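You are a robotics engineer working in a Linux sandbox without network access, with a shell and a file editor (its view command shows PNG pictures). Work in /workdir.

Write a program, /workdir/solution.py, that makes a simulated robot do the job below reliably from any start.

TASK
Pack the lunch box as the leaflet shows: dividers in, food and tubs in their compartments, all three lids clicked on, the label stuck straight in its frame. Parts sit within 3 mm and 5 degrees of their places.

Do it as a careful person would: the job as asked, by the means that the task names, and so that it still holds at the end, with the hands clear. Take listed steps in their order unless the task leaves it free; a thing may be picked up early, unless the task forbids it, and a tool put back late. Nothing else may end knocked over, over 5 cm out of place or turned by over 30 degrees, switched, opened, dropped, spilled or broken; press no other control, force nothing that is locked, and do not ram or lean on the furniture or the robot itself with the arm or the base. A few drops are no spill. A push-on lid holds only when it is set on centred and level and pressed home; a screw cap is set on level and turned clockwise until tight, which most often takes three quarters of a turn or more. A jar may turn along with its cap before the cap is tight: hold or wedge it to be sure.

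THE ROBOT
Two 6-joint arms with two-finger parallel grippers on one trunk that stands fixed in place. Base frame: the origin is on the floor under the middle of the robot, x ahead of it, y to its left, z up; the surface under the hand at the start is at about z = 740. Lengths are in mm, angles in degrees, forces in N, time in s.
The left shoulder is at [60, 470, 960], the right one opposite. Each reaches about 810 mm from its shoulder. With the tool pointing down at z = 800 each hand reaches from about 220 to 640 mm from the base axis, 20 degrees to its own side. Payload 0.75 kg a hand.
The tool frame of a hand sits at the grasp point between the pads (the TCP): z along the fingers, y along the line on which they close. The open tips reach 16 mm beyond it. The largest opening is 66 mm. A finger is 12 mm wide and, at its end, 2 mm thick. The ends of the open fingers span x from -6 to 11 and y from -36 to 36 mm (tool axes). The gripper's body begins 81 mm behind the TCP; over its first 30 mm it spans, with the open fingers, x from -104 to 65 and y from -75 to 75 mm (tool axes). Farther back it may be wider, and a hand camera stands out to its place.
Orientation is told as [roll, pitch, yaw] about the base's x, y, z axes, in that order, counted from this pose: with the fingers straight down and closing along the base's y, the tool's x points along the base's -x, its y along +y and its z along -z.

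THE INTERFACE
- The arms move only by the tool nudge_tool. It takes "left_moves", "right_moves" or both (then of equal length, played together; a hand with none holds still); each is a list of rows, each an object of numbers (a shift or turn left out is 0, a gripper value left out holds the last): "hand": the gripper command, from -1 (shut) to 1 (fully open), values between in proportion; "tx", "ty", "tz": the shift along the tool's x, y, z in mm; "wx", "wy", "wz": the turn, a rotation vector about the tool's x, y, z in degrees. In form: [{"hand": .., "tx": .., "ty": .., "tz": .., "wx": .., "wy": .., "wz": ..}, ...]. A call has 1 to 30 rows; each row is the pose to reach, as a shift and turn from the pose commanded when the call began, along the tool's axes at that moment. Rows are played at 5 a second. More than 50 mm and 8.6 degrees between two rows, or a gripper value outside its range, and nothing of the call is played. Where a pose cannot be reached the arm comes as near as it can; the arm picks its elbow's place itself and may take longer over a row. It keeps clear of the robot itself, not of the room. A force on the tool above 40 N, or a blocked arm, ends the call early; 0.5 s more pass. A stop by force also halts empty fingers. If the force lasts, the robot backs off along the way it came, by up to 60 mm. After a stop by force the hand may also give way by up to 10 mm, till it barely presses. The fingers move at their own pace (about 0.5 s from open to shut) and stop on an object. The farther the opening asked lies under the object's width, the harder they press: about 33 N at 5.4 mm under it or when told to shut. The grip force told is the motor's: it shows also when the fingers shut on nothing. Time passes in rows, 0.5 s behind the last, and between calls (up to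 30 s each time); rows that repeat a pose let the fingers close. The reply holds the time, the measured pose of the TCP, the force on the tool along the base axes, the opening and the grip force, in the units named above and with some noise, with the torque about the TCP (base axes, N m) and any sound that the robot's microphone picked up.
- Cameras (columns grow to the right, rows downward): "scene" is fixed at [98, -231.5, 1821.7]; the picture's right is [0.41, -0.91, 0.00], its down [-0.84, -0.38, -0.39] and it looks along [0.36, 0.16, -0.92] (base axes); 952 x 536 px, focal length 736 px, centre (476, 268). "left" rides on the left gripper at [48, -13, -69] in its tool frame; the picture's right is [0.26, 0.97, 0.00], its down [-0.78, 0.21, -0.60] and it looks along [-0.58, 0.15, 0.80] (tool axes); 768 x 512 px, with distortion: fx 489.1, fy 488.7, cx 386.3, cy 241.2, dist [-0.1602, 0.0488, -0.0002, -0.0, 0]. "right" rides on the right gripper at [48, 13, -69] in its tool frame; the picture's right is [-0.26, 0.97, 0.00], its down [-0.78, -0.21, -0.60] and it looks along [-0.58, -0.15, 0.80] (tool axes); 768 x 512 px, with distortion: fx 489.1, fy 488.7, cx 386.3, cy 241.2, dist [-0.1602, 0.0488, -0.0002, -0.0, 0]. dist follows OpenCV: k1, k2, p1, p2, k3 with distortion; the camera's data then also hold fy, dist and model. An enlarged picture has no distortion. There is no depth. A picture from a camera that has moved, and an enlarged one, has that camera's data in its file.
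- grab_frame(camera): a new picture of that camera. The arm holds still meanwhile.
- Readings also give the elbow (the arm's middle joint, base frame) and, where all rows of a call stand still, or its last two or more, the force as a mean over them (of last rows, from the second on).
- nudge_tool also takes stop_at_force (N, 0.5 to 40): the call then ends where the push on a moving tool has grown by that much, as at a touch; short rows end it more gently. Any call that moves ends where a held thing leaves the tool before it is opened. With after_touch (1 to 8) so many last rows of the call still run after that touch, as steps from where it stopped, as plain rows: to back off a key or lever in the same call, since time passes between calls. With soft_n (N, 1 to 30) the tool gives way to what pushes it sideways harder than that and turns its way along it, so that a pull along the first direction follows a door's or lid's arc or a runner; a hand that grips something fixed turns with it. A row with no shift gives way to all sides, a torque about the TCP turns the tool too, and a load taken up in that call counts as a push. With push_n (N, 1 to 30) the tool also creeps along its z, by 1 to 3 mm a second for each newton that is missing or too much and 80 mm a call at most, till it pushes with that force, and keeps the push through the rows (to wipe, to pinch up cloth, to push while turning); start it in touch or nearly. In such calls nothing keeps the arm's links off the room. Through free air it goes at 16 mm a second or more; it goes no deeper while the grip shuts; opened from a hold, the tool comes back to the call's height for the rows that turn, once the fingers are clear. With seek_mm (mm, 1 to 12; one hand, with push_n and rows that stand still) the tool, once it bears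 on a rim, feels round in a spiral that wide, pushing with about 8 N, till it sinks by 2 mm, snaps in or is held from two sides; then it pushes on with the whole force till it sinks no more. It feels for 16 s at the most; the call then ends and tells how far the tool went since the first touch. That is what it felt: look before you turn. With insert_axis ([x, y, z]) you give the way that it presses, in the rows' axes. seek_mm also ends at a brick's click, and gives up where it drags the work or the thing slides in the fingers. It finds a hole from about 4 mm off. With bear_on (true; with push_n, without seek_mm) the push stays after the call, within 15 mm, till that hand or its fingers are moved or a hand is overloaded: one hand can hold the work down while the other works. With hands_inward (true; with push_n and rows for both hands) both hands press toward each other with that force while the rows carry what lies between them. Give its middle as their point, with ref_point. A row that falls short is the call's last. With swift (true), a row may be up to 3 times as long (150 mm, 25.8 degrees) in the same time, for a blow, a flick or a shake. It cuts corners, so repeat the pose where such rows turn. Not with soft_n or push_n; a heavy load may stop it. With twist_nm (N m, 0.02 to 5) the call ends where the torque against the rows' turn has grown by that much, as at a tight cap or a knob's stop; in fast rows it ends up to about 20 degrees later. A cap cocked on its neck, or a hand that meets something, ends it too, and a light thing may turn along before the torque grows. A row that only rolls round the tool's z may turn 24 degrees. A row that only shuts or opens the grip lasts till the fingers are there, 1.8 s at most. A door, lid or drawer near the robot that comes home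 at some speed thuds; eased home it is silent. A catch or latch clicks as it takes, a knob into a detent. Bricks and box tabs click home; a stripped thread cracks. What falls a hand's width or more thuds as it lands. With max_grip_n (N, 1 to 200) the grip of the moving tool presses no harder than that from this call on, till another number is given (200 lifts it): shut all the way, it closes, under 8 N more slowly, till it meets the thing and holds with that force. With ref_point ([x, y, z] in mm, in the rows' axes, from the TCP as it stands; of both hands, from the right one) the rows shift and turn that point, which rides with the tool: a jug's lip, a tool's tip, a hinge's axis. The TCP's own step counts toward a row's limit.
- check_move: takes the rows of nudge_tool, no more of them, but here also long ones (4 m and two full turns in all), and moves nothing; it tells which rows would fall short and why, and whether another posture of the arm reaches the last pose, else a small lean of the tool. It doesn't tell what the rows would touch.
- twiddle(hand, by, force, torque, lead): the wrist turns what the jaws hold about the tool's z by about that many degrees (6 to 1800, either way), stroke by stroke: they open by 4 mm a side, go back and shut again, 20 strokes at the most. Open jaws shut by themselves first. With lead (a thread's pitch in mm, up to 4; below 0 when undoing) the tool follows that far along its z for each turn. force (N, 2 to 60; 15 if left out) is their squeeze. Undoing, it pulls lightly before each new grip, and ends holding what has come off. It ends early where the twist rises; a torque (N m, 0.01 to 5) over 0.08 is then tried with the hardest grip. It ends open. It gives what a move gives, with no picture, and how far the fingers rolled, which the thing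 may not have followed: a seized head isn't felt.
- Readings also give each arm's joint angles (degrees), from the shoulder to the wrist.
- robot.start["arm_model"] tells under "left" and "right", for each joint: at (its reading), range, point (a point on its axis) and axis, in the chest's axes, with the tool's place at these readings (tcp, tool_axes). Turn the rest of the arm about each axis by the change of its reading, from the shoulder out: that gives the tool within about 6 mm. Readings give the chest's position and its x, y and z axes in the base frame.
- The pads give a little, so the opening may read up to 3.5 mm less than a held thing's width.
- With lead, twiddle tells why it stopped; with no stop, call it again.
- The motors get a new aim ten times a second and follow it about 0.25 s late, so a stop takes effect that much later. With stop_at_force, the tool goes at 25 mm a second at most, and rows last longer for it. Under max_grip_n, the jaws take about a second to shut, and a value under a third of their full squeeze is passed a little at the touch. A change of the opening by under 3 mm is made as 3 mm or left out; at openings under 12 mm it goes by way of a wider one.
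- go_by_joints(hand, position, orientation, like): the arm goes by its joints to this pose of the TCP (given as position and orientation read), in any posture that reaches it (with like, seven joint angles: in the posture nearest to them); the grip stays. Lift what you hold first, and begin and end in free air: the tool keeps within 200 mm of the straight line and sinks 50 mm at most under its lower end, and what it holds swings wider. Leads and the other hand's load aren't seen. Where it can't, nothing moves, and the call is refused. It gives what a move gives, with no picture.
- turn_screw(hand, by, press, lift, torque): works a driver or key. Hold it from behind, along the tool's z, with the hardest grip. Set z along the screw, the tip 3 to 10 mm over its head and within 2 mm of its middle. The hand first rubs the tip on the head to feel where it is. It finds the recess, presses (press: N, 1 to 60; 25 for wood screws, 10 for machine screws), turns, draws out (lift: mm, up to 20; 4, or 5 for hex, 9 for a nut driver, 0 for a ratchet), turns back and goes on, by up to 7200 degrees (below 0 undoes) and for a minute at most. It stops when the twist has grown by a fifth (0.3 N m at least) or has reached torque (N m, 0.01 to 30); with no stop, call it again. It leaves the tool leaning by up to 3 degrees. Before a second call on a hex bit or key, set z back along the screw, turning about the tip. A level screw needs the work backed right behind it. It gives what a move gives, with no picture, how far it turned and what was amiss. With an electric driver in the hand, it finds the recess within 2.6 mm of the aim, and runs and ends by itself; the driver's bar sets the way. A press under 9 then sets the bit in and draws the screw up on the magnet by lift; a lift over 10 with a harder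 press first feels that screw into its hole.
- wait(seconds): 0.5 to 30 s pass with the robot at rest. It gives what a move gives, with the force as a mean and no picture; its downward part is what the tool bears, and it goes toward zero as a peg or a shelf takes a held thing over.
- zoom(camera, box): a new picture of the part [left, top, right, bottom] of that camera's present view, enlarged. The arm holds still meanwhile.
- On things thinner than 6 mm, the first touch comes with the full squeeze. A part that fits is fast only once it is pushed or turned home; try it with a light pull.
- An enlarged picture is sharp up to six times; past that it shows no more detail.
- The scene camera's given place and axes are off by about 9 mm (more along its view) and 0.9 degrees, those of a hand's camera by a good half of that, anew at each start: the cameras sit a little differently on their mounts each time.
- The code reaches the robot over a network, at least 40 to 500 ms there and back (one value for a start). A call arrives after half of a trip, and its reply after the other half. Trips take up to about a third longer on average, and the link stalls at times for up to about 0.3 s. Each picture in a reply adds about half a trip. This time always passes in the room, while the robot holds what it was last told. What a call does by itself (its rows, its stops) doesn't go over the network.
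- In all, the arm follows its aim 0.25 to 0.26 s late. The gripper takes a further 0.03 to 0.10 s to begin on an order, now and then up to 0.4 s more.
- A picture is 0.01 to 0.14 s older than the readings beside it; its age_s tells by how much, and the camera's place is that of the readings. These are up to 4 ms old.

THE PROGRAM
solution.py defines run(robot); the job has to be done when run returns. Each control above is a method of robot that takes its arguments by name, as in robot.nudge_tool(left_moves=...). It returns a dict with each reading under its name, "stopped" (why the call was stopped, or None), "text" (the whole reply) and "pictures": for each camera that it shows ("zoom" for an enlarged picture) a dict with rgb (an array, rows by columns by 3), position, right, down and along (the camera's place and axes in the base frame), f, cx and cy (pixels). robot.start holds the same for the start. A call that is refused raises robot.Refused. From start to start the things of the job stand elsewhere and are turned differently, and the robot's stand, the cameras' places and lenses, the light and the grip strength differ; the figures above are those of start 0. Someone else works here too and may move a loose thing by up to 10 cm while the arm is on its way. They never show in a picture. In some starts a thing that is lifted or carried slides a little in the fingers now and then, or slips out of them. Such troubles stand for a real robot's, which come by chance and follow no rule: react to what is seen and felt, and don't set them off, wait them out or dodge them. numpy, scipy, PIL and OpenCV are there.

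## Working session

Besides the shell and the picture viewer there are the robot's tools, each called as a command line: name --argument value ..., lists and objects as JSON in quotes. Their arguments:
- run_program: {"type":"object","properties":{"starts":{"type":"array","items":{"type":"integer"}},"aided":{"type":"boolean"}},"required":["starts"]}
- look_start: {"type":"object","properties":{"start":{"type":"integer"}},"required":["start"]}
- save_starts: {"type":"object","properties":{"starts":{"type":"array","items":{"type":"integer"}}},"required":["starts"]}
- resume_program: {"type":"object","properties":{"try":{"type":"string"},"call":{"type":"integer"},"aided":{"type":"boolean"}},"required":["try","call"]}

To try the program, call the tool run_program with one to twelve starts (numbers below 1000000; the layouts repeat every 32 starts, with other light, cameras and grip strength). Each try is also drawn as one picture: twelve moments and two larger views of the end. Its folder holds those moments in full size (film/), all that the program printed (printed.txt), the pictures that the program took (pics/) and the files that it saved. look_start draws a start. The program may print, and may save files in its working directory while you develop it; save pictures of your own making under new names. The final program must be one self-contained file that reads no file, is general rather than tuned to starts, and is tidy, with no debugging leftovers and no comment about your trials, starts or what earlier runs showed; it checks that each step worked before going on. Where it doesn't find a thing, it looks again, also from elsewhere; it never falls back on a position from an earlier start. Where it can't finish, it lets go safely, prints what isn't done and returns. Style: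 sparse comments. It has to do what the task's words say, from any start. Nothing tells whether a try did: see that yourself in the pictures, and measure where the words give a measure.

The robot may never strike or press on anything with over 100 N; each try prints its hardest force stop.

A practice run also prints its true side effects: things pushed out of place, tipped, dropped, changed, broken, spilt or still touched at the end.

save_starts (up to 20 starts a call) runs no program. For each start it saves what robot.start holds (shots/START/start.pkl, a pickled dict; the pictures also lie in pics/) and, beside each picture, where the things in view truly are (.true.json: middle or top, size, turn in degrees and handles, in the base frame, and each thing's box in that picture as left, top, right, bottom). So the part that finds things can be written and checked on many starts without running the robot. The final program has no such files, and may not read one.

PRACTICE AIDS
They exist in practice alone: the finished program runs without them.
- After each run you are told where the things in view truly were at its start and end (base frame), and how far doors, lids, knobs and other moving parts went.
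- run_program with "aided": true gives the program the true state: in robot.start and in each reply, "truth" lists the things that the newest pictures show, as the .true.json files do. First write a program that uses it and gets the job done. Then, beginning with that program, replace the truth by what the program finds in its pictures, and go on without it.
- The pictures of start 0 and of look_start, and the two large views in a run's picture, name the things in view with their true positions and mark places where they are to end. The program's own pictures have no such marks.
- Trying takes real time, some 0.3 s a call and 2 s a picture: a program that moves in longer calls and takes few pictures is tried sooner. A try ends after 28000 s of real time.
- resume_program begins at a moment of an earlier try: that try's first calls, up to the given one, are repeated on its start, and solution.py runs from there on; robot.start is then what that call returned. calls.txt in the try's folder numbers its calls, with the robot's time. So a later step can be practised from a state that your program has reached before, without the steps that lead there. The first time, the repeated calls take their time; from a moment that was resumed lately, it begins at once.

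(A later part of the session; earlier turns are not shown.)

```bash
cd /workdir && wc -l src/*.py dev/*.py && cat src/10_core.py src/20_arm.py
```

```text
   274 src/10_core.py
   228 src/20_arm.py
   218 src/30_calib.py
   232 src/40_things.py
   160 src/50_plan.py
   268 src/60_cell.py
   268 src/70_job.py
    66 dev/base0.py
    23 dev/cal0.py
    30 dev/cal1.py
    31 dev/cal2.py
    10 dev/calls.py
     9 dev/ev.py
    46 dev/fing.py
    28 dev/kin0.py
    26 dev/lagfit.py
    89 dev/lib.py
     7 dev/m.py
     5 dev/see.py
    12 dev/servo_log.py
    16 dev/sheet.py
    25 dev/stiff.py
    15 dev/stiff2.py
    31 dev/surv.py
    40 dev/t_fit.py
    22 dev/t_label.py
    27 dev/t_lid.py
    26 dev/t_plan.py
    32 dev/t_search.py
    72 dev/vis0.py
    66 dev/wrap.py
    23 dev/x_big.py
    25 dev/x_big2.py
    21 dev/x_common.py
    17 dev/x_lab.py
    23 dev/x_lab2.py
    15 dev/x_lab3.py
    13 dev/x_lab_common.py
    29 dev/x_lid.py
    28 dev/x_lid2.py
    13 dev/x_look.py
    21 dev/x_pack.py
    19 dev/x_probe.py
    25 dev/x_servo.py
    50 dev/x_survey.py
     6 dev/x_tubs.py
     9 dev/x_zoom.py
  2739 total
"""Packs the lunch box: dividers, food, tubs, three lids and the label."""
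import functools
import itertools

import cv2
import numpy as np
from scipy.ndimage import gaussian_filter1d, map_coordinates, maximum_filter1d

TABLE = 740.0
UP = np.array([0.0, 0.0, 1.0])
DOWNWARD = np.diag([-1.0, 1.0, -1.0])


class Failed(Exception):
    pass


class Mishap(Failed):
    """A step went wrong in a way that a new look and a new try may mend."""


def unit(v):
    v = np.asarray(v, float)
    return v / (np.linalg.norm(v, axis=-1, keepdims=True) + 1e-12)


def norm(v):
    return float(np.linalg.norm(v))


def wrap(angle, period=360.0):
    return (angle + period / 2) % period - period / 2


def rot(vector):
    """Rotation matrix of a rotation vector in degrees."""
    return cv2.Rodrigues(np.radians(np.asarray(vector, float)))[0]


def rotvec(R):
    sine = np.array([R[2, 1] - R[1, 2], R[0, 2] - R[2, 0], R[1, 0] - R[0, 1]]) / 2
    angle = np.arctan2(norm(sine), (np.trace(R) - 1) / 2)
    if angle > 3.0:
        return np.degrees(cv2.Rodrigues(np.ascontiguousarray(R))[0].ravel())
    return np.degrees(angle) * unit(sine)


def rx(angle):
    return rot([angle, 0, 0])


def ry(angle):
    return rot([0, angle, 0])


def rz(angle):
    return rot([0, 0, angle])


def bearing(v):
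    return float(np.degrees(np.arctan2(v[1], v[0])))


def heading(angle):
    return np.array([np.cos(np.radians(angle)), np.sin(np.radians(angle)), 0.0])


class Pose:
    def __init__(self, p=(0, 0, 0), R=np.eye(3)):
        self.p, self.R = np.array(p, float), np.array(R, float)

    def __mul__(self, other):
        return Pose(self.p + self.R @ other.p, self.R @ other.R)

    def __call__(self, points):
        return np.asarray(points, float) @ self.R.T + self.p

    def inv(self):
        return Pose(-self.R.T @ self.p, self.R.T)

    def shifted(self, shift):
        return Pose(self.p + shift, self.R)

    def up(self, height):
        return self.shifted(UP * height)

    def nudged(self, x):
        """Shifted by x[:3] and turned about its own origin by x[3:], in the outer axes."""
        return Pose(self.p + x[:3], rot(x[3:6]) @ self.R)

    def to(self, other):
        return np.r_[other.p - self.p, rotvec(other.R @ self.R.T)]

    def toward(self, other, part):
        return self.nudged(self.to(other) * part)

    @property
    def yaw(self):
        return bearing(self.R[:, 0])

    @property
    def tilt(self):
        return float(np.degrees(np.arccos(np.clip(self.R[2, 2], -1, 1))))


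def standing(x, y, z, yaw=0.0):
    return Pose([x, y, z], rz(yaw))


def solve(residual, x, sigma, mean=None, scale=None, rounds=4):
    """Gauss-Newton with a Gaussian prior and, given a scale, Cauchy weights. Returns x and the data's information."""
    x = np.array(x, float)
    mean = np.zeros(len(x)) if mean is None else mean
    prior = 1 / np.asarray(sigma, float) ** 2
    for _ in range(rounds):
        r = residual(x)
        J = np.column_stack([(residual(x + step) - r) / 0.01 for step in 0.01 * np.eye(len(x))])
        dx = np.zeros(len(x))
        for _ in range(1 if scale is None else 4):
            w = np.ones(len(r)) if scale is None else 1 / (1 + ((r + J @ dx) / scale) ** 2)
            info = J.T @ (J * w[:, None])
            dx = -np.linalg.solve(info + np.diag(prior), J.T @ (w * r) + prior * (x - mean))
        x += dx
        if np.abs(dx).max() < 0.02:
            break
    return x, info


# ---------------------------------------------------------------- pictures

def told_pose(picture):
    u, _, vt = np.linalg.svd(np.array([picture["right"], picture["down"], picture["along"]], float).T)
    return Pose(picture["position"], u @ vt)


class View:
    """A picture with the calibrated pose of its camera."""

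    def __init__(self, picture, pose, white=(1, 1, 1)):
        self.pose, self.white = pose, np.array(white, float)
        self.rgb = picture["rgb"].astype(np.float32) / np.float32(white)
        self.f = np.array([picture["f"], picture.get("fy", picture["f"])], float)
        self.centre = np.array([picture["cx"], picture["cy"]], float)
        self.dist = np.array(picture.get("dist", np.zeros(5)), float)
        self.size = np.array(self.rgb.shape[1::-1])
        self.grey = self.rgb.mean(2)
        self.hidden = np.zeros(self.grey.shape, bool)
        self.brightness = self.table_brightness()

    def table_brightness(self):
        rgb = self.rgb[::4, ::4].reshape(-1, 3)
        level = rgb.mean(1)
        plain = (np.ptp(rgb, axis=1) < 0.15 * level) & (level > 0.5 * np.percentile(level, 85))
        return float(np.percentile(level[plain], 40)) if plain.sum() > 50 else float(np.percentile(level, 70))

    def hide(self, points, margin=3):
        """Marks what a convex body covers."""
        ahead = (points - self.pose.p) @ self.pose.R[:, 2] > 5
        if ahead.sum() > 2:
            hull = cv2.convexHull(np.int32(np.clip(np.round(self.project(points[ahead])), -9000, 9000)))
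            cv2.fillConvexPoly(self.hidden.view(np.uint8), hull, 1)
            cv2.polylines(self.hidden.view(np.uint8), [hull], True, 1, int(2 * margin) + 1)

    def warp(self, r2):
        return 1 + r2 * (self.dist[0] + r2 * (self.dist[1] + r2 * self.dist[4]))

    def project(self, points, pose=None):
        pose = pose or self.pose
        local = (np.asarray(points, float) - pose.p) @ pose.R
        xy = local[..., :2] / np.maximum(local[..., 2:], 1.0)
        return xy * self.warp(np.minimum((xy ** 2).sum(-1, keepdims=True), 2.0)) * self.f + self.centre

    def rays(self, uv):
        seen = xy = (np.asarray(uv, float) - self.centre) / self.f
        for _ in range(10):
            xy = seen / self.warp((xy ** 2).sum(-1, keepdims=True))
        return unit(np.concatenate([xy, np.ones_like(xy[..., :1])], -1) @ self.pose.R.T)

    def on_level(self, uv, z):
        rays = self.rays(uv)
        return self.pose.p + rays * (z - self.pose.p[2]) / np.minimum(rays[..., 2:], -0.05)

    def sample(self, image, uv, outside=np.nan):
        return map_coordinates(image, [uv[..., 1], uv[..., 0]], order=1, cval=outside)

    def shows(self, points, margin=3):
        uv = self.project(points)
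        inside = ((uv >= margin) & (uv < self.size - 1 - margin)).all(-1)
        col, row = np.moveaxis(np.clip(np.round(uv), 0, self.size - 1).astype(int), -1, 0)
        return inside & ~self.hidden[row, col]

    def pixels_per_mm(self, point):
        return self.f[0] / max((point - self.pose.p) @ self.pose.R[:, 2], 20.0)

    def flat(self, image, centre, half, z, step):
        """The image as seen from above on the level z; rows run along x, columns along y."""
        xs, ys = (c + np.arange(-h, h + step / 2, step) for c, h in zip(centre, np.broadcast_to(half, 2)))
        grid = np.stack(np.broadcast_arrays(xs[:, None], ys[None], z), -1)
        blur = step * self.pixels_per_mm(grid[len(xs) // 2, len(ys) // 2]) / 2.5
        if blur > 0.6:
            image = cv2.GaussianBlur(image, (0, 0), blur)
        top = cv2.remap(image, self.project(grid).astype(np.float32), None, cv2.INTER_LINEAR,
                        borderMode=cv2.BORDER_REPLICATE)
        return top, self.shows(grid, 1), grid

    def edges(self, image, outline, reach, least, pose=None):
        """Where the image falls, going outward, within reach pixels of each point of an outline."""
        points, outward, along = outline
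        uv = self.project(points, pose)
        tangent = unit(self.project(points + 0.3 * along, pose) - uv)
        normal = tangent[:, ::-1] * [1, -1]
        normal *= np.where(((self.project(points + 0.3 * outward, pose) - uv) * normal).sum(1) < 0, -1, 1)[:, None]
        offsets = np.arange(-reach - 3, reach + 3.01, 0.5)
        line = uv[:, None] + offsets[None, :, None] * normal[:, None]
        profile = self.sample(image, line)
        unseen = np.isnan(profile) | (self.sample(self.hidden.view(np.uint8), line, 1) > 0)
        fall = -2 * gaussian_filter1d(np.nan_to_num(profile), 1.5, axis=1, order=1)
        unseen = maximum_filter1d(unseen, 11, axis=1)
        fall[unseen] = 0
        peak = (fall > np.roll(fall, 1, 1)) & (fall >= np.roll(fall, -1, 1)) & (np.abs(offsets) <= reach)
        best = np.clip((fall * peak * (1 - 0.5 * (offsets / (reach + 1)) ** 2)).argmax(1), 1, len(offsets) - 2)
        k = np.arange(len(best))
        a, b, c = fall[k, best - 1], fall[k, best], fall[k, best + 1]
        found = peak[k, best] & (b > least) & (a > 0) & (c > 0)
        offset = offsets[best] + np.clip(0.25 * (a - c) / np.minimum(a - 2 * b + c, -1e-9), -0.5, 0.5)
        return found, uv + offset[:, None] * normal, normal, ~unseen[:, len(offsets) // 2]


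def segment(start, end, outward, step):
    start, end = np.array(start, float), np.array(end, float)
    n = max(2, int(norm(end - start) / step) + 1)
    return np.stack([np.linspace(start, end, n), np.tile(outward, (n, 1)), np.tile(unit(end - start), (n, 1))])


def joined(parts):
    return np.concatenate(list(parts), 1)


def rectangle(a, b, z, corner, step):
    return joined([segment([corner - a, s * b, z], [a - corner, s * b, z], [0, s, 0], step) for s in (1, -1)]
                  + [segment([s * a, corner - b, z], [s * a, b - corner, z], [s, 0, 0], step) for s in (1, -1)])


def circle(radius, z, n=60):
    outward = np.array([heading(a) for a in np.arange(n) * 360 / n])
    return np.stack([outward * radius + UP * z, outward, np.cross(UP, outward)])


def placed(pose, outline):
    return np.stack([pose(outline[0]), outline[1] @ pose.R.T, outline[2] @ pose.R.T])


def fit_edges(parts, sigma, reaches, x=None, slack=0.6):
    """Fits parameters so that outlines meet the edges in pictures.

    Each part is (view, image, least step, outline as a function of the parameters). Returns the parameters,
    their information, how many points lie on an edge and how many are in sight.
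    """
    x = np.zeros(len(sigma)) if x is None else x
    info, hits, in_sight = np.zeros((len(x), len(x))), 0, 0
    for reach in reaches:
        marks = [view.edges(image, outline(x), reach, least) for view, image, least, outline in parts]
        scale = max(slack, reach / 5)

        def residual(y):
            return np.concatenate([((part[0].project(part[3](y)[0][ok]) - uv[ok]) * normal[ok]).sum(1)
                                   for part, (ok, uv, normal, _) in zip(parts, marks)]) / scale

        in_sight = sum(int(mark[3].sum()) for mark in marks)
        if sum(mark[0].sum() for mark in marks) < 4:
            return x, 0 * info, 0, in_sight
        x, info = solve(residual, x, sigma, scale=1.0, rounds=2)
        hits = int((np.abs(residual(x)) < 2).sum())
    return x, info, hits, in_sight


# ---------------------------------------------------------------- arms

JOINTS = [0, 1, 3, 4, 5, 6]
# Half the play that friction leaves between a joint and its command, in degrees.
PLAY = np.array([0.27, 0.7, 0.48, 0.08, 0.18, 0.38])
# The joints' stiffness in N m a degree.
STIFFNESS = np.array([0.75, 4.6, 4.0, 0.4, 0.65, 0.3])
READY = np.array([-15.0, -25.0, 113.0, 0.0, 92.0, 0.0])
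ASIDE = READY - [40, 0, 0, 0, 0, 0]
OPENING = 66.0


class Arm:
    """One arm. Poses are true ones unless called told; joint angles are as read."""

    def __init__(self, robot, side):
        self.robot, self.side = robot, side
        model = robot.start["arm_model"][side]
        points = np.array(model["point"], float)
        self.sense = 1 if model["axis"][0][2] > 0 else -1
        self.shoulder = points[1] + np.round(robot.start["chest position"])
        self.upper, self.fore = norm(points[3] - points[1]), norm(points[5] - points[3])
        self.hand = norm(model["tcp"] - points[5])
        elbow = points[3] - points[1]
        self.crook = np.degrees(np.arctan2(elbow @ heading(self.sense * model["at"][0]), elbow[2])) - model["at"][1]
        self.limits = np.array(model["range"], float)[JOINTS]
        self.offset = np.zeros(6)
        self.rise = 0.0
        self.read(robot.start)
        self.command = self.q.copy()
        self.told_mount = self.told(self.q).inv() * told_pose(robot.start["pictures"][side])
        self.mount = self.told_mount
        self.play = PLAY.copy()
        self.white = np.ones(3)
        self.gap = OPENING

    def told(self, q):
        swing = rz(self.sense * q[0])
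        fore = swing @ ry(q[1] + q[2])
        R = fore @ rz(self.sense * q[3]) @ ry(q[4]) @ rz(self.sense * q[5])
        upper = swing @ ry(q[1] + self.crook)
        return Pose(self.shoulder + self.upper * upper[:, 2] + self.fore * fore[:, 2] + self.hand * R[:, 2], R)

    def told_joints(self, pose, near):
        """The joint angles nearest to near, and by how far the wrist stays inside the arm's reach."""
        wrist = pose.p - self.hand * pose.R[:, 2] - self.shoulder
        span = norm(wrist)
        spare = self.upper + self.fore - span
        span = np.clip(span, 50, self.upper + self.fore - 0.01)
        lift = np.degrees(np.arccos((self.upper ** 2 + span ** 2 - self.fore ** 2) / (2 * self.upper * span)))
        bend = np.degrees(np.arccos((span ** 2 - self.upper ** 2 - self.fore ** 2) / (2 * self.upper * self.fore)))
        swing = bearing(wrist)
        shoulder = np.degrees(np.arctan2(norm(wrist[:2]), wrist[2])) - lift - self.crook
        elbow = bend + self.crook
        M = (rz(swing) @ ry(shoulder + elbow)).T @ pose.R
        options = []
        for s in (1, -1):
            roll = bearing(s * M[:2, 2])
            pitch = s * np.degrees(np.arccos(np.clip(M[2, 2], -1, 1)))
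            spin = bearing(((rz(roll) @ ry(pitch)).T @ M)[:, 0])
            options.append(np.array([self.sense * swing, shoulder, elbow, self.sense * roll, pitch, self.sense * spin]))
        return min(options, key=lambda q: abs(wrap(q[3] - near[3]))), spare

    def forward(self, q):
        return self.told(q + self.offset).up(self.rise)

    def joints(self, pose, near=None, spare=8.0, margin=4.0):
        """Joint angles for a pose, or None where it is out of reach."""
        q, left = self.told_joints(pose.up(-self.rise), np.zeros(6) if near is None else near)
        q = q - self.offset
        inside = (q > self.limits[:, 0] + margin) & (q < self.limits[:, 1] - margin)
        return q if left >= spare and inside.all() else None

    def read(self, reply):
        roll, pitch, yaw = reply[self.side + "_orientation"]
        pose = Pose(reply[self.side + "_position"], rz(yaw) @ ry(pitch) @ rx(roll) @ DOWNWARD)
        angles = np.array(reply[self.side + "_joint angles"], float)[JOINTS]
        self.q = self.told_joints(pose, angles)[0] if abs(angles[4]) > 8 else angles
        self.width = reply[self.side + "_width"]
        self.force = np.array(reply[self.side + "_ft_force"], float)
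        self.reply = reply

    @property
    def pose(self):
        return self.forward(self.q)

    def play_at(self, q):
        """The shoulder's friction grows with its load."""
        wrist = self.upper * np.sin(np.radians(q[1] + self.crook)) + self.fore * np.sin(np.radians(q[1] + q[2]))
        return self.play * [1, 0.2 + 0.8 * abs(wrist) / 450, 1, 1, 1, 1]

    def send(self, commands, gap=None, **options):
        """Plays joint commands as rows. Returns whether all were played."""
        if gap is not None:
            self.gap = gap
        steps, last = [], self.command
        for command in commands:
            change = self.told(last).to(self.told(command))
            n = int(max(norm(change[:3]) / 45, norm(change[3:]) / 8)) + 1
            steps += [last + (command - last) * k / n for k in range(1, n + 1)]
            last = command
        for first in range(0, len(steps), 30):
            base, rows = self.told(self.command).inv(), []
            for command in steps[first:first + 30]:
                step = base * self.told(command)
                row = dict(zip(("tx", "ty", "tz", "wx", "wy", "wz"), map(float, np.r_[step.p, rotvec(step.R)])))
                rows.append(row if gap is None else dict(row, hand=float(np.clip(2 * gap / OPENING - 1, -1, 1))))
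            reply = self.robot.nudge_tool(**{self.side + "_moves": rows}, **options)
            self.read(reply)
            if reply["stopped"] or "out of reach" in reply["text"]:
                self.command = self.q.copy()
                return False
            self.command = steps[first:first + 30][-1].copy()
        return True

    def track(self, path, gap=None, free=True, **options):
        """Follows joint angles, leading each joint by its play. In free air the lead is checked against the readings."""
        lead, last, commands = self.command - self.q, self.q, []
        lead = np.clip(lead, -self.play_at(last), self.play_at(last))
        for q in path:
            lead = lead + (np.sign(q - last) * self.play_at(q) - lead) * np.minimum(1, np.abs(q - last) / 0.06)
            commands.append(q + lead)
            last = q
        start = self.q
        done = self.send(commands, gap, **options)
        if done and free:
            play, lag = self.play_at(self.q), self.command - self.q
            sliding = (np.abs(self.q - start) > 0.1) & (np.abs(lead) > 0.9 * play)
            self.command = self.q + np.where(sliding, (lag + lead) / 2, np.clip(lag, -1.2 * play, 1.2 * play))
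        return done

    def line(self, goal, speed=120.0, near=None):
        """Joint angles along a straight line, from here or from the posture near, easing in and out."""
        path, near = [], self.q if near is None else near
        start = self.forward(near)
        change = start.to(goal)
        for part in eased(max(norm(change[:3]) / speed, norm(change[3:]) / (speed / 4))):
            near = self.joints(start.nudged(change * part), near, 0.5, 0.0)
            if near is None:
                raise Failed("the %s hand can't reach along a straight line" % self.side)
            path.append(near)
        return path

    def go(self, *goals, speed=120.0, gap=None, **options):
        path = []
        for goal in goals:
            path += self.line(goal, speed, path[-1] if path else None)
        return self.track(path, gap, **options)

    def arc(self, start, end, lift=0.0):
        """Joint angles along a way by the joints, on which the shoulder lifts by some degrees."""
        seconds = max(norm(self.forward(start).p - self.forward(end).p) / 200, np.abs(end - start).max() / 38, lift / 8)
        hump = lift * np.array([0, -1, 0, 0, 1, 0])
        return [start + (end - start) * part + hump * np.sin(np.pi * min(part, 1)) ** 0.6 for part in eased(seconds)]

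    def swing(self, q, gap=None):
        return self.track(self.arc(self.q, q), gap)

    def settle(self, goal, within=0.8, point=(0, 0, 0), height=1.2, turn=0.8, tries=12):
        """Corrects in free air until a point of the tool is where the goal has it.

        Joints that have arrived are left in the middle of their play, where they keep still.
        """
        target = self.joints(goal, self.q, 0.5, 0.0)
        if target is None:
            raise Failed("the %s hand can't reach its place" % self.side)
        stuck = np.zeros(6)
        for k in range(tries + 1):
            start, play, at = self.q, self.play_at(self.q), self.pose(point)
            error, slack = goal(point) - at, 1 + 0.07 * k
            if max(norm(error[:2]) / within, abs(error[2]) / height, norm(self.pose.to(goal)[3:]) / turn) <= slack:
                return True
            if k == tries:
                return False
            J = np.column_stack([(self.forward(start + step)(point) - at) / 0.01 for step in 0.01 * np.eye(6)])
            miss = target - start
            miss[3:] *= np.abs(miss[3:]) > 0.6 * turn
            rest = error - J @ miss
            miss[:3] += np.linalg.solve(J[:, :3].T @ J[:, :3] + 2 * np.eye(3), J[:, :3].T @ rest)
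            effect = np.linalg.norm(J * np.array([1 / within, 1 / within, 1 / height])[:, None], axis=0)
            sense = np.sign(miss) * (np.abs(miss) * np.maximum(effect, 1 / turn) > 0.4)
            lead = np.maximum(sense * (self.command - start) + 0.25 * play * (stuck == sense), 0.6 * play)
            self.send([start + 0.8 * miss * np.abs(sense) + sense * np.minimum(lead, 2.2 * play)])
            stuck = sense * (sense * (self.q - start) < 0.3 * np.abs(miss))

    def pressing(self, q, point, force):
        """The command under which a point of the tool, held up in the posture q, pushes straight down with this force."""
        lever = np.array([self.forward(q)(point)[2] - self.forward(q + step)(point)[2] for step in 0.01 * np.eye(6)])
        lever = np.degrees(lever / 0.01) / 1000
        return q + force * lever / STIFFNESS + self.play_at(q) * np.clip(lever / 0.03, -1, 1)

    def feel_play(self):
        """Measures the joints' play by moving them to and fro."""
        home, lags = self.command.copy(), []
        for sense in (1, -1, 1):
            goal = home + sense * 2.0 * np.array([1, -1, 1, 1, -1, 1])
            self.send([self.command + (goal - self.command) * part for part in np.linspace(0.1, 1, 10)])
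            lags.append(self.command - self.q)
        first = (lags[0] + lags[2]) / 2
        felt = np.abs(first - lags[1]) / 2 / (self.play_at(self.q) / self.play)
        self.play = np.clip(0.7 * felt + 0.3 * PLAY, 0.5 * PLAY, 1.8 * PLAY)
        self.command = self.command - (first + lags[1]) / 2

    def set_gap(self, gap, force=200.0):
        """Opens or shuts the fingers while the arm holds still."""
        self.send([self.command], gap, max_grip_n=force)
        return self.width

    def relax(self):
        self.send([self.q.copy()])

    def picture(self):
        picture = self.robot.grab_frame(camera=self.side)["pictures"][self.side]
        if abs(self.q[4]) > 8:
            self.q = self.told_joints(told_pose(picture) * self.told_mount.inv(), self.q)[0]
        return picture


def eased(seconds):
    """Parts of a way, one a row, for a move that would take this long at its top speed."""
    if seconds <= 0.2:
        return np.array([1.0]) if seconds < 0.05 else np.array([0.7, 1.0])
    ramp = [0.3, 0.65] if seconds > 0.6 else [0.5]
    tail = [0.7, 0.42, 0.2, 0.07] if seconds > 0.6 else [0.5, 0.15]
    steps = np.array(ramp + [1.0] * max(0, int(np.ceil(5 * seconds - sum(ramp) - sum(tail)))) + tail)
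    return np.cumsum(steps) / steps.sum()
```

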